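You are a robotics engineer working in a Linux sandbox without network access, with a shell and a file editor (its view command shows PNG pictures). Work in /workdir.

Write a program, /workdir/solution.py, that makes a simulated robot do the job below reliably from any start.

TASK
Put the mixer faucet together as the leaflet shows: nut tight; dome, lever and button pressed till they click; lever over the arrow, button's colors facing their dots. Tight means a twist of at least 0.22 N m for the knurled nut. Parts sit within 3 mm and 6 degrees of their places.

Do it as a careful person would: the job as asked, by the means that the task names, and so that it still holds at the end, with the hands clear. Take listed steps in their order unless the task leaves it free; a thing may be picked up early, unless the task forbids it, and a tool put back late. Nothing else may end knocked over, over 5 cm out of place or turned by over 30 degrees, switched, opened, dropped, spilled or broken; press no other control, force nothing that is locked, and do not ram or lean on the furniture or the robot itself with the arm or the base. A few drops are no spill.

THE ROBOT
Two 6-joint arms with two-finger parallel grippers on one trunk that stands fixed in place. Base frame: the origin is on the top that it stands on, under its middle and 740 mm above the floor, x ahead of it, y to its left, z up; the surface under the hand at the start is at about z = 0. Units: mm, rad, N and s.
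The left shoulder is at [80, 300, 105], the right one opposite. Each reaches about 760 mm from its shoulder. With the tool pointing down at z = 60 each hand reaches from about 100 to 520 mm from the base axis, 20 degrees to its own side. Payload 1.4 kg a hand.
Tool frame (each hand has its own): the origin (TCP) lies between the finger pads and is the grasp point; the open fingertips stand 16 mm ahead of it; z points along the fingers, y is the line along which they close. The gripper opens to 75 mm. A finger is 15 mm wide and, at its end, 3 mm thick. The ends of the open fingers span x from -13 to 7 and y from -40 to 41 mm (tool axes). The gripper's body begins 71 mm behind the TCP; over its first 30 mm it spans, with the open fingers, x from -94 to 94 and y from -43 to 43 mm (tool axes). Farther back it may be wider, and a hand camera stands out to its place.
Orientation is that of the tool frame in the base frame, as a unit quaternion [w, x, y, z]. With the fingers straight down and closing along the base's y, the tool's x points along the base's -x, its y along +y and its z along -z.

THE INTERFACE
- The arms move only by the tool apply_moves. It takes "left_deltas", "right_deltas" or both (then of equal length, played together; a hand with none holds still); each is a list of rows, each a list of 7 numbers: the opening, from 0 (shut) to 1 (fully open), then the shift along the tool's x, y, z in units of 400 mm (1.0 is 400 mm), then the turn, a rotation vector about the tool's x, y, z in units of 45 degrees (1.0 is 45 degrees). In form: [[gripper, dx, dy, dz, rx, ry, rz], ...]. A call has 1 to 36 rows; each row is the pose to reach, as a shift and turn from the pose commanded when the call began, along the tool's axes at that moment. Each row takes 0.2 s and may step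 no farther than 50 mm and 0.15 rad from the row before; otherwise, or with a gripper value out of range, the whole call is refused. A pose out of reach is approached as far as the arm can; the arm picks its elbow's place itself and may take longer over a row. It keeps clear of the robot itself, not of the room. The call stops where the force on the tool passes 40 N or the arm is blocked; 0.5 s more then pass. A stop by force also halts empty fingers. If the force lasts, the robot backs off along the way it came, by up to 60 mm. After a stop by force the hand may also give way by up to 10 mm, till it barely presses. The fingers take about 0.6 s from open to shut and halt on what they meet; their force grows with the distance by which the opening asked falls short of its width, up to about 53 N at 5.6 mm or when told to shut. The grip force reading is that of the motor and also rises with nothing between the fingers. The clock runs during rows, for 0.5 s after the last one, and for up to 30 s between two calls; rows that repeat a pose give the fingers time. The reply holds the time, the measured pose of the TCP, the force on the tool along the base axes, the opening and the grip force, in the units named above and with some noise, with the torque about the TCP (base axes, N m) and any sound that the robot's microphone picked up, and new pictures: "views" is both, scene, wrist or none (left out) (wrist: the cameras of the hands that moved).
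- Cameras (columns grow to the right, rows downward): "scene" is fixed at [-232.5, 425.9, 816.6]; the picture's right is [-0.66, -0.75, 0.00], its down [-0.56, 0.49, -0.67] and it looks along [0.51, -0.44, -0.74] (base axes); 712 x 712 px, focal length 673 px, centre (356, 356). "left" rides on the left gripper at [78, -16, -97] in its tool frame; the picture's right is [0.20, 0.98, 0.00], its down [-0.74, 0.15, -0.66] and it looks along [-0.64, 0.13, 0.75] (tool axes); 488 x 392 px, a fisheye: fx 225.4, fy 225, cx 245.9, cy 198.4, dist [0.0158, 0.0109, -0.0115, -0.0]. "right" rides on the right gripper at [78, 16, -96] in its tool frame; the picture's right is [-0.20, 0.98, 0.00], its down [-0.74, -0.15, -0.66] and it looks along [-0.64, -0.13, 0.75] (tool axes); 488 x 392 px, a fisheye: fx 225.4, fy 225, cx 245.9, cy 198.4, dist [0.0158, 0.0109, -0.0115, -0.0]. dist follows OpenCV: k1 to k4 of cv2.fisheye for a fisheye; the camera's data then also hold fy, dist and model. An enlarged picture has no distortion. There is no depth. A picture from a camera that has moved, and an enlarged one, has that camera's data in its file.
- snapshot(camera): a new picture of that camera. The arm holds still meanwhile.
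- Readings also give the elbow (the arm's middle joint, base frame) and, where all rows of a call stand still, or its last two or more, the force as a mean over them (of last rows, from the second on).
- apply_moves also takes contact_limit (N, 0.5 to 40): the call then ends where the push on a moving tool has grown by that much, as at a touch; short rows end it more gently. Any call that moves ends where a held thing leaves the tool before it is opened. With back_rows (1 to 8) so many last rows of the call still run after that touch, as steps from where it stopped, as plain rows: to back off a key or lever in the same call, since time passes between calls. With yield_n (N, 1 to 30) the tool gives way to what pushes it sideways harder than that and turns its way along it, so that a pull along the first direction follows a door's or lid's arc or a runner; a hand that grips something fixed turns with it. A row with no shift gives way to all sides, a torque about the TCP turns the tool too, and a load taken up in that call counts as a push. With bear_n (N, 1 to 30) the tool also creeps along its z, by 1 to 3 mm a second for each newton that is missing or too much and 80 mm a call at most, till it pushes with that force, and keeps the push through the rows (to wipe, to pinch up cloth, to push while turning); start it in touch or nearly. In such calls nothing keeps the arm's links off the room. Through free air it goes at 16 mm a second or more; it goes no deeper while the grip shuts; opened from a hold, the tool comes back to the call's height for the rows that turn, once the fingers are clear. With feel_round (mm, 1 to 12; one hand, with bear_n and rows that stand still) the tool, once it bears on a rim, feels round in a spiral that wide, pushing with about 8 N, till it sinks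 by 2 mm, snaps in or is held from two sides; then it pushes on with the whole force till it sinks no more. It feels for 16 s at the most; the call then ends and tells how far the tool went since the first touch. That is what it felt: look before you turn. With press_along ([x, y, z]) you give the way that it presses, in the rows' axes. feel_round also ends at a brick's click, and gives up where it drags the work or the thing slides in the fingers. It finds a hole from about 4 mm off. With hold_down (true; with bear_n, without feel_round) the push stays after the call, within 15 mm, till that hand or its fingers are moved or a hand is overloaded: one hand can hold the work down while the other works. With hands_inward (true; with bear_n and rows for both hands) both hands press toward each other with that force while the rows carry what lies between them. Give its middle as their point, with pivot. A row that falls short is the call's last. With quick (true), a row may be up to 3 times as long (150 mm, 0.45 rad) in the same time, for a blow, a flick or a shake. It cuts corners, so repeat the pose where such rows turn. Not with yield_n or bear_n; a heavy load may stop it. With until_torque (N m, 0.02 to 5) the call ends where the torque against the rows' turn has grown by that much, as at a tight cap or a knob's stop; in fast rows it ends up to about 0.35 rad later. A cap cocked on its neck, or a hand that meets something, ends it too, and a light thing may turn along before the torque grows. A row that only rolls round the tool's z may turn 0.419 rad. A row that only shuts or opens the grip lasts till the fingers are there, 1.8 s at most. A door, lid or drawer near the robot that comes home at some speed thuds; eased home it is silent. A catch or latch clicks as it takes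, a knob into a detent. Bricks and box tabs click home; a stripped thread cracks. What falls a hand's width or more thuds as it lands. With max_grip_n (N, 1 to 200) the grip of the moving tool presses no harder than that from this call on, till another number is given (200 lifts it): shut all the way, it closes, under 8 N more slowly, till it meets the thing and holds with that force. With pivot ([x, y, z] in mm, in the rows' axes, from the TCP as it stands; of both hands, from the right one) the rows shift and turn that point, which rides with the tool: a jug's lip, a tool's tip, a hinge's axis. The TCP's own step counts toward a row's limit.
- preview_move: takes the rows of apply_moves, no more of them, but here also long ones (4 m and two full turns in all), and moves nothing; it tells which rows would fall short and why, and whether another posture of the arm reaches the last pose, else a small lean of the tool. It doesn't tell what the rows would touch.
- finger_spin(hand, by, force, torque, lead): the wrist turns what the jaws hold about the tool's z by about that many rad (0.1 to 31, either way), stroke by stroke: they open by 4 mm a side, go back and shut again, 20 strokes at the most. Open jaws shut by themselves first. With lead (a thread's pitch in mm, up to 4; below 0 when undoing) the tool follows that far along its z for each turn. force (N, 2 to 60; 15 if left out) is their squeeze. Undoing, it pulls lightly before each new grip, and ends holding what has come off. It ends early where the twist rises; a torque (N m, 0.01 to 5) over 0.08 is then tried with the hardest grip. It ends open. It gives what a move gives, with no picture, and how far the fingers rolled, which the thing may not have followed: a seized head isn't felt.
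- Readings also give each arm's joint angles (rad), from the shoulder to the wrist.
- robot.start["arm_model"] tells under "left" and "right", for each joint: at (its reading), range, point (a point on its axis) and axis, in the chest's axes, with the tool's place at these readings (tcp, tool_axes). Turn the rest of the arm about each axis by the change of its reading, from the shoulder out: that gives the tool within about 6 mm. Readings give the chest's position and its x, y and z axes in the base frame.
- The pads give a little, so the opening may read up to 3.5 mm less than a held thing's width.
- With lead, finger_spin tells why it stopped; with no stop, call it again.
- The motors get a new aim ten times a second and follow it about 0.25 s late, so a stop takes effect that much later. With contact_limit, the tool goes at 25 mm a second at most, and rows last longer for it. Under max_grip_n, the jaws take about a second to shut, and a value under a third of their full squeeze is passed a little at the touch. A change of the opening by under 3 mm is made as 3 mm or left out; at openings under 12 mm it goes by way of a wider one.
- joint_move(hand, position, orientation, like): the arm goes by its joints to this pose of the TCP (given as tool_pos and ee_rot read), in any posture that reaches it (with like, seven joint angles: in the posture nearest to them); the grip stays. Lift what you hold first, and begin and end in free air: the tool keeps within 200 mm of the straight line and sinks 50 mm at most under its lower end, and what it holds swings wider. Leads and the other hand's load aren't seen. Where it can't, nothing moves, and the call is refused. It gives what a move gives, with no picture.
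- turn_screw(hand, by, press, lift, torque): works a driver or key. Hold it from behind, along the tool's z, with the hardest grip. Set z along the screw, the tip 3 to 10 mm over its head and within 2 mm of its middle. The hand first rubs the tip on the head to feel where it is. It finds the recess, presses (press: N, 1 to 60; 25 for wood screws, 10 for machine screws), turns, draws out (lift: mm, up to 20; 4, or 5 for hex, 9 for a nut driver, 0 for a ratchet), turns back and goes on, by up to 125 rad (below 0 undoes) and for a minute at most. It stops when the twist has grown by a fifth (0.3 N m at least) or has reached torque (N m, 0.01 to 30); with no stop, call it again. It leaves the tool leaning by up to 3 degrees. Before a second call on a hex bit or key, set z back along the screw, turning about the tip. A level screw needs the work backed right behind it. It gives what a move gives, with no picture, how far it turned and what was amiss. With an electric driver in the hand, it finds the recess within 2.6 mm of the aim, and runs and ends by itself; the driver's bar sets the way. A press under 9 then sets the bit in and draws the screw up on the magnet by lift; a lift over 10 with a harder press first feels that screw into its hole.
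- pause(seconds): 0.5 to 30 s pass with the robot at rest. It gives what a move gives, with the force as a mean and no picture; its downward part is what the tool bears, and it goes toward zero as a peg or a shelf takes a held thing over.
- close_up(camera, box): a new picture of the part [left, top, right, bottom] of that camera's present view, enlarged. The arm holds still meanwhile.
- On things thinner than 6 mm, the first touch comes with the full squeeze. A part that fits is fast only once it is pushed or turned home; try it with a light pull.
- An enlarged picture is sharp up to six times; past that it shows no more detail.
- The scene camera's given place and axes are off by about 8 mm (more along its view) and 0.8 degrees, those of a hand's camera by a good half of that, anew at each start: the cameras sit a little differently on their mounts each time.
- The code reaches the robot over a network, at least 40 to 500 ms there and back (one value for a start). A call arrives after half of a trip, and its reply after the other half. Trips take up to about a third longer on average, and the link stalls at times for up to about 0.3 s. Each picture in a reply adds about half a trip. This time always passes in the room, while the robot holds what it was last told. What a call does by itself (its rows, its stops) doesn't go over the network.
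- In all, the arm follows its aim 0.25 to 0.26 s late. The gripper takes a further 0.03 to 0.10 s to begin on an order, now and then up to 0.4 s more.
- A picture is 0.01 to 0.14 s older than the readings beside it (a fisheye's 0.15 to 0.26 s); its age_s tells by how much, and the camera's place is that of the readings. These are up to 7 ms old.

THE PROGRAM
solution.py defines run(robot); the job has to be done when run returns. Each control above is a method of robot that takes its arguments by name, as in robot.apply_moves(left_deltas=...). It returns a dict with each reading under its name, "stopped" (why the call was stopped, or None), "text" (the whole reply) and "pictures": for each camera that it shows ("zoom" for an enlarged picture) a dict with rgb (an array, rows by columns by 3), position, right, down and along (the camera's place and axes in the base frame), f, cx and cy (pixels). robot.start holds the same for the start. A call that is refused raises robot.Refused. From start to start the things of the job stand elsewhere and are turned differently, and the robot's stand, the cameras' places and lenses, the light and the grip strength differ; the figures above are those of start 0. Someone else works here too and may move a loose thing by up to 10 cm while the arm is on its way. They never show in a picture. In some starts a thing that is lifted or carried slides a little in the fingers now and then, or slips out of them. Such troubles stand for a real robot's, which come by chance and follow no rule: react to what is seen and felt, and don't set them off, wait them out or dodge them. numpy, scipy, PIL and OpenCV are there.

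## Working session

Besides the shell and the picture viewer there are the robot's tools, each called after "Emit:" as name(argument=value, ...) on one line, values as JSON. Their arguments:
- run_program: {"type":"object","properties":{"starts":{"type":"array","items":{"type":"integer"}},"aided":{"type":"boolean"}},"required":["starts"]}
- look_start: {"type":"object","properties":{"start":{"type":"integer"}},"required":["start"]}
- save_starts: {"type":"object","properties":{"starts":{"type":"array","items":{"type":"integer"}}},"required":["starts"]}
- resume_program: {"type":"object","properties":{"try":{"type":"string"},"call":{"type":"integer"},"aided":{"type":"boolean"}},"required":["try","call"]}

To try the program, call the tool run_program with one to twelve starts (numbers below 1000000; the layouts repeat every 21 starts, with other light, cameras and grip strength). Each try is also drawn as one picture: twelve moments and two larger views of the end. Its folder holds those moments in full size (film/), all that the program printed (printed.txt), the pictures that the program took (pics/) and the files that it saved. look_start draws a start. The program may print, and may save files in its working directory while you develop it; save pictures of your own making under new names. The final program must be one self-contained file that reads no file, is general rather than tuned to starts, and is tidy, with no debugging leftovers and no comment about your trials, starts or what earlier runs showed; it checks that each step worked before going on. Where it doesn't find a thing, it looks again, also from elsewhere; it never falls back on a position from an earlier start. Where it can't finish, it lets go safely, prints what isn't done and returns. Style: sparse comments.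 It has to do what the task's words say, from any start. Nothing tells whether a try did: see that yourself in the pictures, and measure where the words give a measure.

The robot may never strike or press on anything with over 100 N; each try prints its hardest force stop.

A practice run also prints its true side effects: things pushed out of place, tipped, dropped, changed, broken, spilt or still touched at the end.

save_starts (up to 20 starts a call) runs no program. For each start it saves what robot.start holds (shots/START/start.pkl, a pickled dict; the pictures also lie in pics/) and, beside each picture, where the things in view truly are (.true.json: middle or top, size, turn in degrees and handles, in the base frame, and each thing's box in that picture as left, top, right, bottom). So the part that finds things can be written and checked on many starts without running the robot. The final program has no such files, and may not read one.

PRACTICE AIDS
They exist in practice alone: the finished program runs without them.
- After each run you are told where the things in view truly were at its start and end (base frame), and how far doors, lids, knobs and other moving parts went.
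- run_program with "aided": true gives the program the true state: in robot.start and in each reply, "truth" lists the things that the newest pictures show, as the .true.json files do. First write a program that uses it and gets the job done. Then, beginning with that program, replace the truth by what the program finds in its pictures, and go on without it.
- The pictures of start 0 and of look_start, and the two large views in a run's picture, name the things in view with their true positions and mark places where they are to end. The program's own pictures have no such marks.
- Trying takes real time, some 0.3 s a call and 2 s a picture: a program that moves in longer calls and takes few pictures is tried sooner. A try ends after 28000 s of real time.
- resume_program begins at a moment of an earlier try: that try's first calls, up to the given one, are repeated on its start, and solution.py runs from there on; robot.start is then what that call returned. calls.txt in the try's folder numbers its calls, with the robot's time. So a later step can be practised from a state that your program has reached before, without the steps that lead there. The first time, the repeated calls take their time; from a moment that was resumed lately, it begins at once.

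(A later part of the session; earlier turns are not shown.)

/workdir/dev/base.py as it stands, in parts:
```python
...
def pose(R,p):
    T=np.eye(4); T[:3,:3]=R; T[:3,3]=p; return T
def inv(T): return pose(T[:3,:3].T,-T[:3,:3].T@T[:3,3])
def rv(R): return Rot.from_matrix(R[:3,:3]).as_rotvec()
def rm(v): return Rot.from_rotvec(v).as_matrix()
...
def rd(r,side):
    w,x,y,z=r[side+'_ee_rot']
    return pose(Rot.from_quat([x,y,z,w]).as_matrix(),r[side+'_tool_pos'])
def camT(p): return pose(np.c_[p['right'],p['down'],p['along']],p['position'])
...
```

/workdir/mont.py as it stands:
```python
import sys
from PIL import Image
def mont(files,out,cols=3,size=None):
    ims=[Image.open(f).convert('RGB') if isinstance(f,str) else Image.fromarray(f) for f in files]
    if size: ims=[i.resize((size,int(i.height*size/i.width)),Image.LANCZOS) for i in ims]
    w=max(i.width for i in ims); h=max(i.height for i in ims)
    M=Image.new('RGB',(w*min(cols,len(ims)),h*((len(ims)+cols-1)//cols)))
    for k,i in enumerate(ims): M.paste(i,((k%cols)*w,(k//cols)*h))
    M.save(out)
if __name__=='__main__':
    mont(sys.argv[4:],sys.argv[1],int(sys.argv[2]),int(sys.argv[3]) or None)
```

```bash
cd /workdir/dev; cat > vis.py <<'EOF'
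from base import *
from scipy.optimize import least_squares
def unit(v): 
    v=np.asarray(v,float); return v/np.linalg.norm(v,axis=-1,keepdims=True)
def at(T,P): return np.asarray(P)@T[:3,:3].T+T[:3,3]
def shift(*p): return pose(np.eye(3),p)
def turn(*v): return pose(rm(v),[0,0,0])
def circle(r,z,c=(0,0),step=2.0):
    a=np.linspace(0,2*np.pi,max(16,int(2*np.pi*r/step)),endpoint=False)
    return np.c_[c[0]+r*np.cos(a),c[1]+r*np.sin(a),z+0*a],np.c_[-np.sin(a),np.cos(a),0*a]
def segment(a,b,step=2.0):
    a,b=np.array(a,float),np.array(b,float); n=max(1,int(np.linalg.norm(b-a)/step))
    return a+(b-a)*((np.arange(n)+.5)/n)[:,None],np.tile(unit(b-a),(n,1))
def join(L): return np.vstack([l[0] for l in L]),np.vstack([l[1] for l in L])
class Lathe:
    def __init__(s,prof,rims,T=None,step=2.0):
        s.prof=np.array(prof,float); s.T=np.eye(4) if T is None else T; s.step=step
        s.rims=[circle(*s.prof[i],step=step) for i in rims]
        s.z0=s.prof[:,1].min()-1
        n=((s.prof.max(0)-[0,s.z0]+1)*10).astype(int)
        m=np.zeros(n[::-1],np.uint8); cv2.fillPoly(m,[np.round((s.prof-[0,s.z0])*10).astype(np.int32)],1)
        s.mask=cv2.erode(m,np.ones((5,5),np.uint8))
    def inside(s,P):
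        Q=at(inv(s.T),P); h,w=s.mask.shape
        return s.mask[np.clip((Q[...,2]-s.z0)*10+.5,0,h-1).astype(int),np.minimum(np.hypot(Q[...,0],Q[...,1])*10+.5,w-1).astype(int)]>0
    def edges(s,eye):
        e=at(inv(s.T),eye); L=list(s.rims); d=np.hypot(e[0],e[1]); a0=np.arctan2(e[1],e[0])
        for (r0,z0),(r1,z1) in zip(s.prof,s.prof[1:]):
            if z1-z0<0.5: continue
            c=(r0+(e[2]-z0)*(r1-r0)/(z1-z0))/max(d,1e-6)
            if abs(c)<1:
                for a in (a0+np.arccos(c),a0-np.arccos(c)):
                    L.append(segment([r0*np.cos(a),r0*np.sin(a),z0],[r1*np.cos(a),r1*np.sin(a),z1],s.step))
        if not L: return np.zeros((0,3)),np.zeros((0,3))
        P,t=join(L); return at(s.T,P),t@s.T[:3,:3].T
class Box:
    def __init__(s,lo,hi,T=None,step=2.0):
        s.lo,s.hi=np.array(lo,float),np.array(hi,float); s.T=np.eye(4) if T is None else T
        C=[np.where([i&1,i&2,i&4],s.hi,s.lo) for i in range(8)]
        P,t=join([segment(C[i],C[i|b],step) for i in range(8) for b in (1,2,4) if not i&b])
        s.e=at(s.T,P),t@s.T[:3,:3].T
    def inside(s,P):
        Q=at(inv(s.T),P); return ((Q>s.lo+.2)&(Q<s.hi-.2)).all(-1)
    def edges(s,eye): return s.e
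class Marks:
    def __init__(s,*L): s.e=join(L)
    def inside(s,P): return np.zeros(P.shape[:-1],bool)
    def edges(s,eye): return s.e
RAY=np.cumsum(np.linspace(.4,4,60))
def visible(model,eye,others=()):
    P,t=join([m.edges(eye) for m in model])
    Q=P[:,None]+unit(eye-P)[:,None]*RAY[:,None]
    hid=np.zeros(len(P),bool)
    for m in list(model)+list(others): hid|=m.inside(Q).any(1)
    return P[~hid],t[~hid]
class View:
    def __init__(s,pic):
        s.pic=pic; s.f=pic['f']; s.c=np.array([pic['cx'],pic['cy']])-0.5; s.rgb=pic['rgb']
        s.img=cv2.GaussianBlur(np.sqrt(pic['rgb'].astype(np.float32)+8)*10,(0,0),0.8); s.mask=None
    def px(s,C): return C[...,:2]/np.maximum(C[...,2:],1e-3)*s.f+s.c
    def sample(s,uv,img=None):
        uv=uv.astype(np.float32); return cv2.remap(s.img if img is None else img,uv[...,0],uv[...,1],cv2.INTER_LINEAR,borderMode=cv2.BORDER_REPLICATE)
    def within(s,uv,m=2):
        h,w=s.rgb.shape[:2]; return (uv[...,0]>m)&(uv[...,0]<w-m)&(uv[...,1]>m)&(uv[...,1]<h-m)
def measure(V,T,P,t,reach):
    C=at(T,P); uv=V.px(C); d=V.px(C+t@T[:3,:3].T*.01)-uv; n=unit(np.c_[-d[:,1],d[:,0]]+1e-12)
    k=np.arange(-int(reach)-2,int(reach)+3)
    prof=V.sample(uv[:,None]+n[:,None]*k[:,None])
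    g=np.linalg.norm(prof[:,2:]-prof[:,:-2],axis=-1)/2; k=k[1:-1]
    a,b,c=g[:,:-2],g[:,1:-1],g[:,2:]; k=k[1:-1]
    peak=(b>=a)&(b>c)&(b>1.2)
    sc=peak*np.sqrt(b)*np.exp(-0.5*(k/(0.7*reach))**2); i=sc.argmax(1); r=np.arange(len(P))
    a,b,c=a[r,i],b[r,i],c[r,i]
    off=k[i]+0.5*(a-c)/np.minimum(a-2*b+c,-1e-6)
    w=peak[r,i]*V.within(uv)*np.minimum(b/5,1)
    return C,n,np.where(w>0,off,0),w
def jac(V,C,n,o):
    g=np.c_[n,-(n*C[:,:2]).sum(1)/C[:,2]]*V.f/C[:,2:]
    return np.c_[np.cross(C-o,g),g]
def fit(V,model,T,reaches=(12,8,5,3,2,2),sig=(0.1,10),others=()):
    for reach in reaches:
        P,t=visible(model,inv(T)[:3,3],others)
        C,n,off,w=measure(V,T,P,t,reach); o=C.mean(0); J=jac(V,C,n,o); x=np.zeros(6)
        for sc in (reach,reach/2,reach/3,reach/4):
            r=off-J@x; W=w/(1+(r/sc)**2)**2
            x=np.linalg.solve((J.T*W)@J+np.diag(np.repeat(1/np.array(sig)**2,3)),(J.T*W)@off)
        T=shift(*(o+x[3:]))@turn(*x[:3])@shift(*-o)@T
    r=off-J@x
    return T,np.mean(w*np.exp(-r**2/2))
def draw(V,model,T,col=(0,255,0),im=None,others=()):
    im=V.rgb.copy() if im is None else im
    P,t=visible(model,inv(T)[:3,3],others)
    for u in V.px(at(T,P)):
        if V.within(u): im[int(round(u[1])),int(round(u[0]))]=col
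    return im
EOF
cat > cal1.py <<'EOF'
from vis import *
import sys; sys.path.insert(0,'..')
from mont import mont
TRI=[[-36,13,30],[-36,-13,30],[-61,0,30]]
MARKS=Marks(circle(9,30,(-19,55.5)),circle(9,30,(-19,-55.5)),*[segment(TRI[i-1],TRI[i]) for i in range(3)])
BODY=Lathe([(21,30),(21,121),(17.5,121),(17.5,80),(0,80),(0,30)],[0,1,2])
BLOCK=[Box([-65,-85,0],[65,85,30],step=5),BODY,MARKS]
def blobs(rgb):
    hsv=cv2.cvtColor(cv2.GaussianBlur(rgb,(0,0),1),cv2.COLOR_RGB2HSV).astype(int); H,S,Vv=hsv[...,0],hsv[...,1],hsv[...,2]
    out=[]
    for m in (((H<5)|(H>172))&(S>170)&(Vv>70),(H>105)&(H<125)&(S>150)&(Vv>50),(H>19)&(H<32)&(S>170)&(Vv>140)):
        n,lab,st,c=cv2.connectedComponentsWithStats(m.astype(np.uint8)); out.append([(c[i],st[i,4]) for i in range(1,n) if st[i,4]>25])
    return out
def solve(l,B):
    V=View(l['z']); T0=inv(camT(l['z']))@shift(*B)
    K=np.array([[-19,55.5,30],[-19,-55.5,30],[-44.3,0,30]]); u=V.px(at(T0,K)); bl=blobs(V.rgb)
    if not all(bl): return None,0,V
    import itertools
    best=min(itertools.product(*bl),key=lambda b:np.std(np.array([x[0] for x in b])-u,axis=0).sum()); uv=np.array([b[0] for b in best])
    mk=lambda x:pose(rm(x[:3]),x[3:])@T0
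    r=least_squares(lambda x:np.r_[(V.px(at(mk(x),K))-uv).ravel(),x[:3]/.07,x[3:]/12],np.zeros(6),x_scale=[.01]*3+[1]*3)
    T,s=fit(V,BLOCK,mk(r.x),(16,12,8,6,4,3,2,2)); return T,s,V
if __name__=='__main__':
  for run,B in (('004_start0',[315,-13,0]),('004_start18',[315,-113,0])):
    L=pickle.load(open(f'../runs/{run}/log.pkl','rb'))['log']; ims=[]; out=[]
    for l in L[1:]:
        T,s,V=solve(l,B)
        if T is None: print('none'); continue
        h=l['h']; Tc=shift(*B)@inv(T); Tr=camT(l['z']); tool_r=rd(l['reading'],h); tt=Tc@inv(Tr)@tool_r
        print(h,round(s,2),'cam d',Tc[:3,3]-Tr[:3,3],'tcp d',tt[:3,3]-tool_r[:3,3],'rot(tool)',np.degrees(rv(inv(tool_r)@tt)),np.delete(l['reading'][h+'_joint angles'],2))
        ims.append(draw(V,BLOCK,T)); out.append((l,T,s))
    pickle.dump(out,open(f'cal_{run}.pkl','wb'))
    mont(ims[2::9],'../pics/m.png',3)
EOF
python3 cal1.py
```

```text
left 0.69 cam d [-1.08 10.11  7.62] tcp d [-3.54  5.37  6.07] rot(tool) [0.27 0.53 3.69] [ 0.63 -0.3   1.67  1.2   1.75 -0.02]
left 0.58 cam d [-1.24  9.8   5.92] tcp d [-3.98  4.94  4.24] rot(tool) [0.37 0.81 3.69] [ 0.94 -0.14  1.59  1.44  1.76  0.42]
left 0.51 cam d [ 1.48 12.11  0.79] tcp d [-1.2   6.75  1.91] rot(tool) [ 0.47 -0.43  3.67] [ 0.58 -0.14  1.72  1.31  1.5  -0.11]
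left 0.56 cam d [ 6.33 12.73  5.19] tcp d [2.32 9.63 6.6 ] rot(tool) [-0.4  -0.18  4.18] [ 0.31 -0.14  1.82  1.09  1.13 -0.68]
left 0.18 cam d [   4.14 -155.63 -170.6 ] tcp d [ -10.4  -158.64 -148.74] rot(tool) [ 26.28 -13.   -18.75] [ 0.27 -0.02  1.61  1.18  0.89 -1.13]
left 0.68 cam d [-4.54 12.98 -5.43] tcp d [-6.22  7.12 -4.27] rot(tool) [0.54 0.05 3.81] [ 1.03 -0.36  1.93  0.9   1.89  0.56]
left 0.21 cam d [   2.85  -97.67 -209.42] tcp d [ -37.86 -123.4  -194.06] rot(tool) [ 50.25  -6.47 -23.92] [ 0.66  0.28  1.28  1.24  1.49 -0.51]
left 0.66 cam d [-1.28 10.78  0.55] tcp d [-3.35  4.76 -1.16] rot(tool) [0.63 1.17 3.81] [1.02 0.08 1.28 1.41 1.82 0.69]
left 0.63 cam d [ 2.63 10.44  2.31] tcp d [-2.2   7.47  3.37] rot(tool) [-0.11  0.1   4.3 ] [ 0.62 -0.61  2.04  1.11  1.17 -0.36]
left 0.7 cam d [-5.4  10.89  7.44] tcp d [-5.85  5.26  5.44] rot(tool) [0.41 0.85 3.77] [ 0.68 -0.29  1.82  1.32  1.88  0.53]
left 0.64 cam d [5.87 8.16 3.  ] tcp d [1.08 5.09 2.63] rot(tool) [0.01 0.5  4.16] [ 0.67 -0.26  1.94  0.78  1.29 -0.33]
left 0.66 cam d [-1.27 15.89 -0.05] tcp d [-4.48  9.13 -0.83] rot(tool) [1.08 0.4  4.12] [ 1.07 -0.62  2.07  1.06  1.95  0.39]
left 0.65 cam d [ 6.99  6.3  -0.5 ] tcp d [ 1.48  2.58 -1.91] rot(tool) [0.93 0.11 3.79] [ 1.06  0.45  0.97  1.36  1.74 -0.09]
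left 0.64 cam d [-1.01 12.53  2.47] tcp d [-4.23  6.17  1.87] rot(tool) [0.83 0.96 4.07] [ 0.92 -0.47  1.8   1.14  1.71  0.4 ]
left 0.59 cam d [3.47 9.05 5.8 ] tcp d [-0.66  6.01  6.65] rot(tool) [-0.15  0.09  3.93] [ 0.55 -0.38  1.73  1.43  1.25 -0.46]
left 0.7 cam d [-8.6  11.8  -2.92] tcp d [-8.88  6.19 -2.37] rot(tool) [0.52 0.22 3.44] [ 1.   -0.35  1.76  1.33  1.83  0.82]
left 0.56 cam d [-1.44  9.91  5.62] tcp d [-4.24  4.64  3.96] rot(tool) [0.45 0.78 3.88] [ 0.94 -0.08  1.62  1.4   1.75  0.44]
left 0.63 cam d [-6.62 11.31 -4.86] tcp d [-7.03  6.11 -3.06] rot(tool) [ 0.05 -0.54  3.64] [ 0.95 -0.17  1.87  1.05  1.75  0.59]
left 0.69 cam d [ 2.99 11.68 -0.93] tcp d [ 0.09  6.56 -3.1 ] rot(tool) [0.94 1.27 3.08] [1.   0.35 1.21 1.12 1.79 0.5 ]
left 0.65 cam d [-0.11  9.59  4.42] tcp d [-2.43  4.99 -1.17] rot(tool) [0.74 2.53 3.32] [1.07 0.35 1.24 1.35 2.03 0.83]
left 0.62 cam d [8.9  7.03 5.55] tcp d [3.88 5.4  5.41] rot(tool) [-0.23  0.25  4.1 ] [ 0.52 -0.13  1.84  1.01  1.17 -0.79]
left 0.63 cam d [ 2.65 11.81 -0.33] tcp d [ 0.2   6.09 -0.14] rot(tool) [0.72 0.55 3.59] [0.79 0.3  1.27 1.43 1.43 0.41]
left 0.64 cam d [-3.51 11.13 -3.73] tcp d [-5.71  6.23 -2.93] rot(tool) [ 0.15 -0.04  3.7 ] [ 1.04 -0.37  1.88  1.08  1.79  0.42]
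left 0.69 cam d [-0.24  8.05  2.47] tcp d [-2.76  2.85  0.55] rot(tool) [0.45 0.88 3.78] [0.81 0.13 1.4  1.2  1.79 0.28]
left 0.64 cam d [ 4.13 10.83  2.82] tcp d [0.31 6.08 0.58] rot(tool) [0.69 0.95 3.76] [ 0.94 -0.17  1.84  0.83  1.78  0.1 ]
none
right 0.65 cam d [ -1.56 -14.16  -2.34] tcp d [  0.29 -19.7  -11.24] rot(tool) [0.75 3.81 3.34] [ 1.09 -0.05  1.6   0.93  1.59  0.18]
right 0.65 cam d [-3.7  -7.95 -0.57] tcp d [ -4.29 -14.48  -6.37] rot(tool) [0.67 3.02 2.89] [0.92 0.09 1.36 1.28 1.77 0.31]
right 0.63 cam d [-3.69 -2.62 11.68] tcp d [ -3.43 -11.11   3.  ] rot(tool) [-0.1   4.4   4.41] [ 0.63  0.08  1.45  1.32  1.4  -0.32]
right 0.65 cam d [-0.42 -7.62  4.48] tcp d [ -0.13 -15.28  -4.61] rot(tool) [-0.51  4.73  3.58] [ 0.89  0.05  1.46  1.16  1.73 -0.05]
right 0.64 cam d [ -3.61 -13.17   1.39] tcp d [ -3.88 -16.53  -6.79] rot(tool) [-1.25  3.29  3.83] [ 0.57 -0.61  1.78  1.31  1.4  -0.1 ]
right 0.7 cam d [ -5.55 -10.68   2.94] tcp d [ -4.46 -16.3   -2.63] rot(tool) [-1.17  2.77  4.  ] [ 0.59 -0.01  1.64  1.09  1.55 -0.41]
right 0.71 cam d [ 2.23 -9.94  3.14] tcp d [  2.09 -16.7   -7.75] rot(tool) [0.18 5.05 3.53] [0.99 0.01 1.62 0.91 1.74 0.21]
right 0.64 cam d [-4.33 -3.87  6.75] tcp d [-5.98 -9.94 -2.04] rot(tool) [0.23 3.93 3.64] [ 0.44 -0.37  1.87  1.05  1.56  0.03]
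right 0.64 cam d [ -5.22 -11.72   8.17] tcp d [ -3.59 -15.48   3.01] rot(tool) [-1.97  1.83  5.09] [ 0.29 -0.07  1.7   1.33  1.15 -0.89]
right 0.66 cam d [ -0.12 -10.     1.33] tcp d [ -0.77 -18.18  -5.47] rot(tool) [1.04 3.37 3.79] [ 0.97 -0.04  1.67  1.16  1.62  0.35]
right 0.68 cam d [ 2.18 -7.66 -4.34] tcp d [  0.39 -16.3   -7.51] rot(tool) [3.09 1.65 2.46] [1.29 0.06 1.48 1.35 2.03 1.14]
right 0.63 cam d [ 5.22 -2.83  5.56] tcp d [ -0.01 -10.66  -2.18] rot(tool) [1.96 3.95 3.49] [0.79 0.19 1.19 1.42 1.71 0.67]
right 0.64 cam d [-3.68 -7.39 -0.38] tcp d [ -3.34 -16.04  -5.67] rot(tool) [3.12 2.96 1.9 ] [ 1.39 -0.02  1.71  1.1   2.23  0.91]
right 0.59 cam d [ -3.03 -12.18   6.38] tcp d [ -3.66 -18.05  -0.96] rot(tool) [-1.03  3.4   4.21] [ 0.65 -0.31  1.92  1.2   1.39 -0.24]
right 0.7 cam d [ -3.74 -15.04  -0.98] tcp d [ -1.86 -20.29  -9.22] rot(tool) [-0.18  3.61  3.7 ] [ 0.97 -0.09  1.56  1.06  1.54 -0.02]
right 0.64 cam d [ 4.13 -5.28  3.05] tcp d [  0.5  -14.18  -1.82] rot(tool) [2.91 3.03 2.51] [1.09 0.04 1.58 1.31 2.03 0.97]
right 0.67 cam d [-1.62 -8.47 -1.42] tcp d [ -3.17 -14.32  -8.55] rot(tool) [1.38 3.13 2.65] [ 0.95 -0.33  1.77  1.15  1.88  0.62]
right 0.55 cam d [-3.81 -3.74  5.85] tcp d [-5.73 -9.99 -2.41] rot(tool) [0.6 4.  2.9] [ 0.54 -0.27  1.94  0.88  1.78  0.17]
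right 0.6 cam d [-4.03 -6.32  7.07] tcp d [ -4.81 -11.9    1.68] rot(tool) [-1.12  2.43  4.46] [ 0.38  0.08  1.47  1.4   1.35 -0.4 ]
right 0.63 cam d [ -7.18 -18.14   1.43] tcp d [ -2.66 -18.78  -1.45] rot(tool) [-2.02  0.8   5.64] [ 0.32 -0.41  2.05  1.24  0.89 -1.35]
right 0.59 cam d [ -1.88 -14.23   6.67] tcp d [  0.07 -20.56   1.37] rot(tool) [-1.78  3.05  4.39] [ 0.9  -0.03  1.58  1.41  1.57 -0.49]
right 0.64 cam d [-8.35 -7.8   6.69] tcp d [ -7.95 -13.15  -2.1 ] rot(tool) [-0.56  3.67  4.26] [ 0.43 -0.5   1.92  1.07  1.41 -0.19]
right 0.7 cam d [ 1.65 -9.43  2.58] tcp d [  0.03 -16.01  -8.44] rot(tool) [1.14 4.79 3.53] [ 0.9  -0.01  1.77  0.76  1.75  0.43]
right 0.61 cam d [ 2.21 -9.93 -3.37] tcp d [  0.84 -17.3   -6.96] rot(tool) [2.29 2.11 2.13] [ 1.25 -0.27  1.89  1.27  2.13  1.  ]
right 0.6 cam d [ -3.51 -11.5    2.38] tcp d [ -3.41 -18.54  -4.32] rot(tool) [0.37 3.66 2.9 ] [ 0.99 -0.14  1.83  1.05  1.78  0.18]
right 0.66 cam d [ -4.87 -17.3    3.79] tcp d [ -1.73 -18.82   0.25] rot(tool) [-2.37  1.06  5.2 ] [ 0.33 -0.24  1.94  1.21  1.03 -1.24]
left 0.7 cam d [ 5.68 -4.66  0.76] tcp d [ 3.54 -7.03 -1.33] rot(tool) [-0.55  1.02  3.28] [ 0.9  -0.08  1.5   1.18  1.82  0.09]
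left 0.56 cam d [ 6.11 -3.47 -3.79] tcp d [ 3.98 -5.7  -5.38] rot(tool) [-0.61  0.95  3.1 ] [1.13 0.17 1.28 1.44 1.79 0.48]
left 0.48 cam d [ 4.85 -2.98 -2.87] tcp d [ 1.53 -5.31 -4.13] rot(tool) [-0.4   0.99  3.45] [0.86 0.11 1.49 1.29 1.54 0.03]
left 0.56 cam d [ 2.17 -4.14 -1.05] tcp d [-1.34 -5.45 -1.8 ] rot(tool) [-0.65  0.79  3.51] [ 0.61  0.04  1.67  1.    1.2  -0.51]
left 0.69 cam d [ 6.7   0.67 -6.99] tcp d [ 6.   -3.51 -5.96] rot(tool) [-0.18  0.05  3.38] [ 1.31 -0.28  1.66  1.21  2.13  0.9 ]
none
left 0.67 cam d [ 8.09 -1.66 -7.92] tcp d [ 6.27 -5.65 -7.6 ] rot(tool) [-0.17  0.36  3.42] [ 1.16 -0.04  1.69  0.83  1.89  0.56]
none
left 0.62 cam d [ 0.83 -6.82  0.34] tcp d [-2.49 -7.66 -1.86] rot(tool) [-0.56  1.47  3.09] [ 0.96 -0.34  1.92  0.9   1.29 -0.2 ]
left 0.68 cam d [ 3.31  0.04 -1.45] tcp d [ 2.78 -2.82 -2.29] rot(tool) [-0.81  0.53  3.22] [ 0.96 -0.01  1.58  1.33  1.92  0.67]
left 0.64 cam d [ 4.01 -9.71 -0.47] tcp d [ -0.05 -11.03  -3.61] rot(tool) [-0.13  1.74  3.33] [ 0.89  0.02  1.7   0.73  1.35 -0.26]
left 0.47 cam d [ 0.41 -7.69 -8.64] tcp d [ -3.1   -6.92 -10.28] rot(tool) [0.01 0.95 2.63] [ 1.12  0.05  1.61  1.19  1.44 -0.51]
left 0.62 cam d [ 5.51 -0.74 -4.27] tcp d [ 3.   -4.71 -4.65] rot(tool) [-0.41  0.36  3.95] [ 1.24 -0.31  1.91  0.94  1.97  0.43]
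left 0.63 cam d [ 6.45 -4.87 -2.4 ] tcp d [ 3.8  -8.51 -3.36] rot(tool) [-0.21  1.02  3.47] [ 1.13 -0.19  1.64  1.01  1.76  0.45]
left 0.63 cam d [ 5.98 -3.63 -2.6 ] tcp d [ 5.4  -6.61 -2.11] rot(tool) [-0.96  0.17  3.4 ] [0.58 0.31 1.12 1.35 1.56 0.24]
left 0.61 cam d [ 2.52 -6.83 -0.04] tcp d [-0.78 -7.32 -1.91] rot(tool) [-0.33  1.31  2.66] [ 0.88 -0.13  1.56  1.31  1.33 -0.26]
left 0.66 cam d [  6.11   0.34 -10.53] tcp d [ 5.83 -3.26 -9.54] rot(tool) [-0.39 -0.08  3.13] [ 1.19 -0.03  1.52  1.28  1.86  0.87]
left 0.63 cam d [  6.85  -1.25 -10.31] tcp d [  4.7   -4.85 -10.99] rot(tool) [0.09 0.33 3.  ] [1.11 0.25 1.26 1.43 1.76 0.48]
left 0.66 cam d [  6.43  -0.99 -10.99] tcp d [  5.16  -4.52 -10.63] rot(tool) [-0.33  0.16  3.16] [1.12 0.15 1.56 1.04 1.76 0.61]
left 0.63 cam d [ 1.69 -8.42 -4.8 ] tcp d [-2.67 -8.64 -6.47] rot(tool) [0.26 0.87 2.94] [ 0.78  0.11  1.62  0.95  1.23 -0.67]
left 0.64 cam d [ 7.02 -4.19 -8.16] tcp d [ 4.83 -7.18 -8.52] rot(tool) [-0.43  0.51  3.23] [ 1.18 -0.05  1.64  0.99  1.8   0.43]
left 0.74 cam d [ 7.47 -6.2  -6.42] tcp d [ 5.22 -9.22 -8.13] rot(tool) [-0.39  0.95  3.37] [0.96 0.46 0.95 1.31 1.8  0.31]
left 0.61 cam d [ 9.5  -6.21 -3.36] tcp d [ 6.35 -8.64 -6.62] rot(tool) [-0.02  1.56  3.25] [1.08 0.15 1.54 0.83 1.79 0.12]
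none
none
left 0.65 cam d [ 7.41 -6.5  -7.05] tcp d [ 4.38 -8.14 -8.97] rot(tool) [-0.37  1.11  3.06] [0.95 0.47 0.98 1.39 1.66 0.04]
right 0.64 cam d [-5.81  5.25  2.67] tcp d [-5.45  1.38 -0.31] rot(tool) [0.67 1.76 1.25] [ 0.66 -0.2   1.68  1.17  1.73 -0.05]
right 0.66 cam d [-9.66  6.86  4.57] tcp d [-8.46  2.49  2.14] rot(tool) [1.27 1.7  1.01] [ 0.31 -0.17  1.76  1.1   1.53 -0.47]
right 0.65 cam d [-3.7   4.34  2.27] tcp d [-3.8   0.72 -2.01] rot(tool) [0.72 2.08 1.34] [ 0.81 -0.25  1.86  0.96  1.76  0.24]
right 0.61 cam d [-5.9   9.58  7.  ] tcp d [-6.63  5.35  3.89] rot(tool) [1.43 1.55 1.21] [-0.01 -0.45  1.91  1.11  1.43 -0.17]
right 0.58 cam d [-10.69  -1.8    1.98] tcp d [-8.86 -3.8   0.88] rot(tool) [0.23 0.31 1.7 ] [-0.09 -0.11  1.74  1.42  1.12 -1.08]
right 0.68 cam d [-5.82  3.09 -0.51] tcp d [-5.32 -0.35 -1.49] rot(tool) [0.84 0.41 1.46] [ 0.72 -0.34  1.9   1.2   1.6   0.31]
right 0.64 cam d [-2.75  6.86 -3.81] tcp d [-3.21  3.1  -2.74] rot(tool) [ 1.3  -0.53  1.16] [ 1.18 -0.24  1.76  1.43  2.06  1.25]
right 0.62 cam d [1.   7.03 3.36] tcp d [-1.31  3.68  0.97] rot(tool) [1.1  1.23 1.41] [ 0.53 -0.05  1.46  1.41  1.7   0.63]
right 0.6 cam d [-7.63  3.79  2.62] tcp d [-7.83  1.3   1.64] rot(tool) [0.69 0.53 0.9 ] [ 1.31 -0.31  1.93  1.27  2.26  1.07]
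right 0.54 cam d [-8.31 -0.19  1.96] tcp d [-7.73 -2.37  0.61] rot(tool) [0.26 0.59 1.25] [ 0.16 -0.45  2.    1.32  1.31 -0.5 ]
right 0.55 cam d [-8.58 -6.02 -1.38] tcp d [-6.41 -7.41 -4.15] rot(tool) [0.42 1.19 1.31] [ 0.93 -0.38  2.    0.89  1.28 -0.33]
right 0.68 cam d [-9.86  0.17 -3.47] tcp d [-8.48 -2.03 -4.41] rot(tool) [0.67 0.44 1.04] [ 0.77 -0.37  1.79  1.1   1.54 -0.02]
right 0.71 cam d [0.02 5.35 2.19] tcp d [-1.71  2.45  0.67] rot(tool) [0.95 0.94 1.06] [ 0.87 -0.24  1.84  1.34  2.02  0.96]
right 0.67 cam d [-5.49  4.87 -2.15] tcp d [-5.85  2.45 -2.94] rot(tool) [0.58 0.25 1.09] [ 0.6  -0.56  1.89  1.24  1.8   0.5 ]
right 0.66 cam d [-9.13  3.7   3.31] tcp d [-8.16  0.64  2.37] rot(tool) [0.64 0.36 1.52] [ 0.03  0.    1.56  1.42  1.33 -0.54]
right 0.57 cam d [-7.74  1.75  7.09] tcp d [-6.35 -2.25  4.45] rot(tool) [0.11 1.77 1.79] [ 0.58 -0.25  1.76  1.45  1.56 -0.59]
right 0.7 cam d [-4.56  2.83  3.26] tcp d [-3.52 -1.64  0.73] rot(tool) [0.91 1.4  1.84] [ 0.73  0.3   1.29  1.4   1.43 -0.09]
right 0.67 cam d [-10.24   4.81   5.52] tcp d [-9.83  1.47  2.67] rot(tool) [0.61 1.24 1.64] [-0.1  -0.56  1.94  1.18  1.22 -0.44]
right 0.72 cam d [-1.7   4.89  2.63] tcp d [-2.66  1.43 -2.27] rot(tool) [0.99 2.13 1.51] [ 0.71 -0.28  1.97  0.81  1.76  0.45]
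right 0.69 cam d [-2.2   4.58 -2.08] tcp d [-2.86  1.77 -2.14] rot(tool) [0.85 0.15 1.04] [ 1.04 -0.56  2.05  1.41  2.14  1.  ]
right 0.64 cam d [-7.38  1.42 -0.95] tcp d [-6.98 -0.8  -1.67] rot(tool) [0.41 0.5  0.97] [ 0.73 -0.41  2.03  1.11  1.76  0.13]
right 0.64 cam d [-11.94  -6.78   2.86] tcp d [-9.4  -8.09  1.51] rot(tool) [0.37 0.65 1.49] [-0.13 -0.29  1.97  1.38  0.99 -1.52]
right 0.68 cam d [-12.06  -5.86  -0.54] tcp d [-9.17 -7.32 -1.69] rot(tool) [0.34 0.53 1.83] [-0.02 -0.32  1.86  1.35  0.92 -1.29]
right 0.61 cam d [-10.28  -1.02  -2.22] tcp d [-8.49 -3.41 -3.53] rot(tool) [0.52 0.71 1.35] [ 0.38 -0.43  1.92  1.02  1.33 -0.49]
right 0.66 cam d [-9.31  0.45 -3.26] tcp d [-8.08 -2.25 -3.93] rot(tool) [0.69 0.4  1.24] [ 0.78 -0.64  1.98  1.13  1.73  0.07]
right 0.67 cam d [-10.04  -1.5    0.67] tcp d [-8.25 -3.59 -0.36] rot(tool) [0.4  0.59 1.33] [ 0.3  -0.09  1.76  1.13  1.32 -0.76]
```

```bash
cd /workdir/dev; cat > cal2.py <<'EOF'
from vis import *
import sys
def frames(side,q):
    s=1 if side=='left' else -1; P=[];A=[]
    R=rm([0,0,-s*q[0]]); p=np.array([60,300*s,105.]); P.append(p); A.append([0,0,-s]); p=p+R@[20,0,0]; P.append(p); A.append(R[:,1])
    R=R@rm([0,q[1],0]); p=p+R@[0,0,264]; P.append(p); A.append(R[:,1])
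    R=R@rm([0,q[2]-np.pi/2,0]); p=p+R@[245,0,60]; P.append(p); A.append(R[:,1])
    R=R@rm([0,q[3]-np.pi/2,0]); p=p+R@[0,0,-74]; P.append(p); A.append(s*R[:,0])
    R=R@rm([s*(q[4]-np.pi/2),0,0]); P.append(p); A.append(s*R[:,2])
    return np.array(P),np.array(A)
def grav(side,q):
    P,A=frames(side,q); T=fk(side,q)
    ms=[(1,(P[1]+P[2])/2,1.2),(2,(P[2]+P[3])/2,0.9),(3,(P[3]+P[4])/2,0.4),(4,at(T,[-44,0,-140]),0.4),(5,at(T,[-35,0,-85]),0.6)]
    return np.array([sum(np.cross(c-P[j],[0,0,-9.81*m])@A[j] for k,c,m in ms if k>=j)/1000 for j in range(6)])
def data(run,B):
    out=pickle.load(open(f'cal_{run}.pkl','rb')); D={'left':[],'right':[]}
    for l,T,s in out:
        if s<0.45: continue
        h=l['h']; Tt=rd(l['reading'],h); q=ik(h,Tt[:3,3],Tt[:3,:3]); c=l['cmd'][h]
        D[h].append(dict(q=q,qc=ik(h,c[:3,3],c[:3,:3]),M=inv(Tt)@camT(l['z']),Tc=shift(*B)@inv(T),g=grav(h,q)))
    return D
if __name__=='__main__':
  for run,B in (('004_start0',[315,-13,0]),('004_start18',[315,-113,0])):
    D=data(run,B)
    for h in D:
      for mode in (0,1,2,3):
        def res(x):
            R=[]
            for d in D[h]:
                q=d['q']+x[:6]
                if mode>=1: q=q+x[12:18]*d['g']
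                if mode>=2: q=q+x[18:24]*np.sign(d['qc']-d['q'])
                if mode>=3: q=q+x[24:30]*(d['q']-[.7,0,1.6,1.2,1.57,0])
                T=fk(h,q)@d['M']@pose(rm(x[6:9]),x[9:12]); E=inv(T)@d['Tc']@shift(0,0,0)
                R.append(np.r_[E[:3,3],np.degrees(rv(E))*4])
            return np.r_[np.ravel(R),x[:6]/.05,x[6:9]/.008,x[9:12]/4,x[12:18]/.02,x[18:24]/.01,x[24:]/.03]
        r=least_squares(res,np.zeros(30),x_scale=[.01]*9+[1]*3+[.01]*18); x=r.x; R=r.fun[:-30].reshape(-1,6)
        print(run,h,mode,'rms',R[:,:3].std(0),R[:,3:].std(0)/4,'off',np.degrees(x[:6]),'mnt',np.degrees(x[6:9]),x[9:12])
        if mode: print('       comp',np.degrees(x[12:18]),'play',np.degrees(x[18:24]),'gain',x[24:]*100)
EOF
python3 cal2.py
```

```text
004_start0 left 0 rms [1.88 3.53 2.39] [0.58 0.25 0.27] off [-0.35 -0.02 -0.18 -0.11 -0.49 -4.07] mnt [ 0.7  -0.01  0.05] [ 1.28 -0.44 -6.1 ]
004_start0 left 1 rms [1.48 3.63 1.48] [0.52 0.24 0.32] off [-0.3  -0.81 -0.86 -0.06 -0.49 -4.  ] mnt [0.48 0.   0.07] [ 1.36 -0.57 -4.5 ]
       comp [-0.    0.16  0.13  0.54  2.15  0.1 ] play [0. 0. 0. 0. 0. 0.] gain [0. 0. 0. 0. 0. 0.]
004_start0 left 2 rms [1.26 3.64 1.49] [0.48 0.25 0.3 ] off [-0.3  -0.61 -0.3  -0.14 -0.46 -4.05] mnt [ 0.49 -0.03  0.05] [ 1.37 -1.09 -5.38]
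       comp [ 0.    0.15 -0.03  0.72  2.37  0.01] play [-0.21  0.04  0.13  0.13 -0.05 -0.14] gain [0. 0. 0. 0. 0. 0.]
004_start0 left 3 rms [1.32 3.59 1.26] [0.5  0.23 0.25] off [-0.3   0.78 -1.77  0.27 -0.44 -4.09] mnt [ 0.17 -0.08  0.01] [ 1.35 -1.87 -3.87]
       comp [-0.   -0.1   0.19  1.04  0.49  0.09] play [-0.18  0.03  0.09  0.11 -0.02 -0.19] gain [ 0.17  3.96  1.39  1.74 -2.5   0.73]
004_start0 right 0 rms [3.09 3.22 2.62] [0.58 0.42 0.3 ] off [-1.88  0.84  0.52  1.86 -0.28  1.98] mnt [0.79 0.27 0.41] [-3.86  4.47 -6.77]
004_start0 right 1 rms [3.07 3.21 2.62] [0.57 0.41 0.31] off [-1.85  0.48  1.2   1.74 -0.25  2.02] mnt [0.74 0.31 0.44] [-3.94  4.61 -6.54]
       comp [-0.    0.08 -0.13  0.31  0.29  0.14] play [0. 0. 0. 0. 0. 0.] gain [0. 0. 0. 0. 0. 0.]
004_start0 right 2 rms [2.89 2.99 2.61] [0.62 0.41 0.3 ] off [-1.85  0.52  2.21  1.57 -0.25  2.04] mnt [0.7  0.32 0.46] [-3.97  5.25 -7.15]
       comp [ 0.    0.09 -0.3   0.27  0.22  0.12] play [-0.2  -0.16 -0.14 -0.08 -0.1  -0.1 ] gain [0. 0. 0. 0. 0. 0.]
004_start0 right 3 rms [2.86 2.96 2.55] [0.6  0.42 0.3 ] off [-1.85 -2.25  4.71  1.37 -0.24  2.05] mnt [0.68 0.33 0.47] [-3.95  6.09 -7.52]
       comp [ 0.    0.65 -0.76  0.27 -0.49  0.09] play [-0.22 -0.15 -0.15 -0.08 -0.11 -0.1 ] gain [ 0.13 -7.07  0.08 -0.47 -0.58 -0.01]
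004_start18 left 0 rms [1.48 2.68 2.44] [0.36 0.22 0.33] off [ 0.45  0.32  0.28  0.02  0.78 -2.61] mnt [ 0.4  -0.23  0.03] [-4.6   0.49  7.6 ]
004_start18 left 1 rms [1.39 2.77 2.29] [0.35 0.21 0.33] off [ 0.42 -0.01 -0.86  0.23  0.76 -2.62] mnt [ 0.27 -0.23  0.03] [-4.73 -0.23  8.32]
       comp [0.   0.07 0.18 0.17 0.91 0.1 ] play [0. 0. 0. 0. 0. 0.] gain [0. 0. 0. 0. 0. 0.]
004_start18 left 2 rms [1.41 2.7  2.19] [0.37 0.22 0.33] off [ 0.42 -0.13 -1.61  0.18  0.76 -2.64] mnt [ 0.3  -0.22  0.04] [-4.78  0.2   7.95]
       comp [-0.    0.09  0.36 -0.03  1.12  0.08] play [-0.06 -0.1  -0.15 -0.11  0.03 -0.03] gain [0. 0. 0. 0. 0. 0.]
004_start18 left 3 rms [1.4  2.7  1.91] [0.39 0.21 0.32] off [ 0.44 -0.98  0.45 -0.05  0.83 -2.65] mnt [ 0.26 -0.3  -0.02] [-4.98 -0.27  7.71]
       comp [-0.    0.28 -0.08  0.8   0.52  0.09] play [-0.05 -0.07 -0.13 -0.1   0.04 -0.02] gain [-0.4  -1.2   2.17  2.1  -0.75 -0.06]
004_start18 right 0 rms [1.76 2.96 1.76] [0.57 0.29 0.26] off [-0.42 -0.18  1.13 -0.38  0.28  1.06] mnt [ 0.36 -0.23 -0.32] [ 5.19  2.82 -6.28]
004_start18 right 1 rms [1.69 3.03 1.61] [0.54 0.27 0.26] off [-0.45 -0.53  1.09 -0.36  0.27  1.03] mnt [ 0.29 -0.22 -0.31] [ 5.35  2.43 -5.92]
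       comp [-0.    0.13 -0.02  0.28  0.31 -0.19] play [0. 0. 0. 0. 0. 0.] gain [0. 0. 0. 0. 0. 0.]
004_start18 right 2 rms [1.69 2.87 1.63] [0.55 0.27 0.28] off [-0.44 -0.52  0.75 -0.26  0.26  1.02] mnt [ 0.31 -0.23 -0.33] [ 5.31  2.03 -5.76]
       comp [-0.    0.14  0.03  0.26  0.2  -0.17] play [ 0.04 -0.09 -0.11 -0.07 -0.01 -0.06] gain [0. 0. 0. 0. 0. 0.]
004_start18 right 3 rms [1.71 2.77 1.39] [0.56 0.27 0.28] off [-0.39 -2.18  1.41 -0.35  0.27  1.02] mnt [ 0.28 -0.22 -0.32] [ 5.45  2.19 -5.14]
       comp [-0.    0.5  -0.14  0.65 -0.35 -0.07] play [-0.01 -0.11 -0.15 -0.11 -0.01 -0.03] gain [ 0.82 -3.63  1.62  1.72 -0.32  0.39]
```

```bash
cd /workdir/dev; cat > cal3.py <<'EOF'
from cal1 import *
S=3.0; gx,gy=np.meshgrid(np.arange(-70,70,1/S),np.arange(-90,90,1/S),indexing='ij'); G=np.stack([gx,gy,30+0*gx],-1)
def rect(V,T,col=False):
    uv=V.px(at(T,G)); ok=V.within(uv)&(abs(gx)<63)&(abs(gy)<83)
    e=inv(T)[:3,3]
    d=unit(e-G); tt=np.clip(-(G[...,0]*d[...,0]+G[...,1]*d[...,1])/(d[...,0]**2+d[...,1]**2),0,95/d[...,2])
    ok&=np.hypot(G[...,0]+tt*d[...,0],G[...,1]+tt*d[...,1])>24
    if col: return V.sample(uv,V.rgb),ok
    return V.sample(uv,V.rgb.astype(np.float32).mean(-1)),ok
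def match(ref,rok,im,ok,s=12,w=18):
    A=[];B=[]
    for i in range(w+s,ref.shape[0]-w-s,20):
        for j in range(w+s,ref.shape[1]-w-s,20):
            if not(rok[i-w:i+w+1,j-w:j+w+1].all() and ok[i-w:i+w+1,j-w:j+w+1].all()): continue
            c=cv2.matchTemplate(im[i-w-s:i+w+s+1,j-w-s:j+w+s+1],ref[i-w:i+w+1,j-w:j+w+1],cv2.TM_CCOEFF_NORMED)
            a,b=np.unravel_index(c.argmax(),c.shape)
            if c[a,b]<0.6 or min(a,b)==0 or max(a,b)==2*s: continue
            da=.5*(c[a-1,b]-c[a+1,b])/(c[a-1,b]-2*c[a,b]+c[a+1,b]); db=.5*(c[a,b-1]-c[a,b+1])/(c[a,b-1]-2*c[a,b]+c[a,b+1])
            A.append(G[i,j]); B.append(G[i,j]+[(a-s+da)/S,(b-s+db)/S,0])
    return np.array(A),np.array(B)
if __name__=='__main__':
  runs=('004_start0','004_start18'); allv=[]
  for run in runs:
    for l,T,s in pickle.load(open(f'cal_{run}.pkl','rb')):
        if s>0.45: allv.append([run,l,T,View(l['z'])])
  k=max(range(len(allv)),key=lambda i:allv[i][3].f/inv(allv[i][2])[2,3]*unit(inv(allv[i][2])[:3,3])[2]**3*rect(allv[i][3],allv[i][2])[1].mean()); print(k)
  ref,rok=rect(allv[k][3],allv[k][2])
  for it in range(3):
    obs=[]
    for v in allv:
        im,ok=rect(v[3],v[2]); A,B=match(ref,rok,im,ok,s=15 if it==0 else 6)
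        obs.append((A,v[3].px(at(v[2],B))) if len(A)>25 else None)
    print([len(o[0]) if o else 0 for o in obs])
    def warp(A,h):
        w=1+h[2]*A[:,0]+h[3]*A[:,1]
        return np.c_[(A[:,0]*(1+h[0])+h[1]*A[:,1])/w,(A[:,1]*(1-h[0])+h[1]*A[:,0])/w,A[:,2]]
    def pnp(v,o,h):
        A=warp(o[0],h); mk=lambda x:v[2]@pose(rm(x[:3]),x[3:])
        r=least_squares(lambda x:(v[3].px(at(mk(x),A))-o[1]).ravel(),np.zeros(6),loss='soft_l1',f_scale=.3,x_scale=[.01]*3+[1]*3); return mk(r.x),r.fun
    h=least_squares(lambda h:np.concatenate([pnp(v,o,h)[1] for v,o in list(zip(allv,obs))[::3] if o]),np.zeros(4),x_scale=[.01,.01,1e-4,1e-4],diff_step=None,loss='soft_l1',f_scale=.3,max_nfev=6).x
    e=[]
    for v,o in zip(allv,obs):
        if o: v[2],f=pnp(v,o,h); e.append(np.median(abs(f)))
    print(h,np.median(e))
    R=[rect(v[3],v[2]) for v,o in zip(allv,obs) if o]
    W=np.sum([r[1] for r in R],0); ref=(np.sum([r[0]*r[1] for r in R],0)/np.maximum(W,1)).astype(np.float32); rok=W>3
  R=[rect(v[3],v[2],True) for v,o in zip(allv,obs) if o]
  cv2.imwrite('../pics/m.png',cv2.resize(np.median([r[0] for r in R],0).astype(np.uint8)[...,::-1],None,fx=2,fy=2))
  pickle.dump(([(v[0],v[1],v[2]) for v,o in zip(allv,obs) if o],ref,rok),open('cal3.pkl','wb'))
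EOF
time python3 cal3.py
```

```text
78
[191, 207, 191, 183, 218, 232, 194, 203, 185, 207, 204, 207, 191, 221, 205, 218, 246, 251, 180, 207, 213, 198, 201, 244, 229, 193, 208, 211, 187, 235, 203, 176, 235, 254, 241, 255, 179, 223, 257, 233, 199, 187, 188, 199, 203, 239, 247, 208, 187, 189, 203, 182, 181, 212, 213, 193, 200, 182, 189, 203, 207, 180, 189, 217, 190, 207, 181, 206, 194, 198, 187, 223, 193, 257, 208, 189, 250, 246, 257, 254, 207, 223, 239, 255, 247, 192, 202, 248, 208, 256, 257, 232, 188, 190, 204, 234, 184]
[ 0.  0. -0.  0.] 0.02108415184230239
[232, 244, 232, 233, 252, 261, 235, 241, 227, 244, 234, 244, 233, 255, 239, 251, 264, 268, 234, 241, 247, 233, 237, 259, 250, 231, 237, 244, 232, 253, 235, 228, 255, 272, 255, 271, 210, 246, 266, 253, 235, 226, 235, 236, 236, 255, 264, 235, 238, 231, 237, 221, 234, 247, 247, 234, 238, 227, 230, 242, 244, 229, 233, 251, 226, 240, 229, 244, 231, 235, 228, 245, 231, 264, 239, 234, 265, 272, 264, 276, 237, 233, 257, 271, 260, 232, 230, 255, 241, 266, 269, 252, 234, 234, 237, 254, 231]
[-0.  0.  0. -0.] 0.011839172349624505
[232, 244, 232, 233, 252, 261, 235, 241, 227, 244, 234, 244, 233, 255, 239, 251, 264, 268, 234, 241, 247, 233, 237, 259, 250, 231, 237, 244, 232, 253, 235, 228, 255, 272, 255, 271, 210, 246, 266, 253, 235, 226, 235, 236, 236, 255, 264, 235, 238, 231, 237, 221, 234, 247, 247, 234, 238, 227, 230, 242, 244, 229, 233, 251, 226, 240, 229, 244, 231, 235, 228, 245, 231, 264, 239, 234, 265, 272, 264, 276, 237, 233, 257, 271, 260, 232, 230, 255, 241, 266, 269, 252, 234, 234, 237, 254, 231]
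[-0.  0.  0. -0.] 0.011911932196198904
real	0m36.622s
user	0m36.920s
sys	0m1.293s
```

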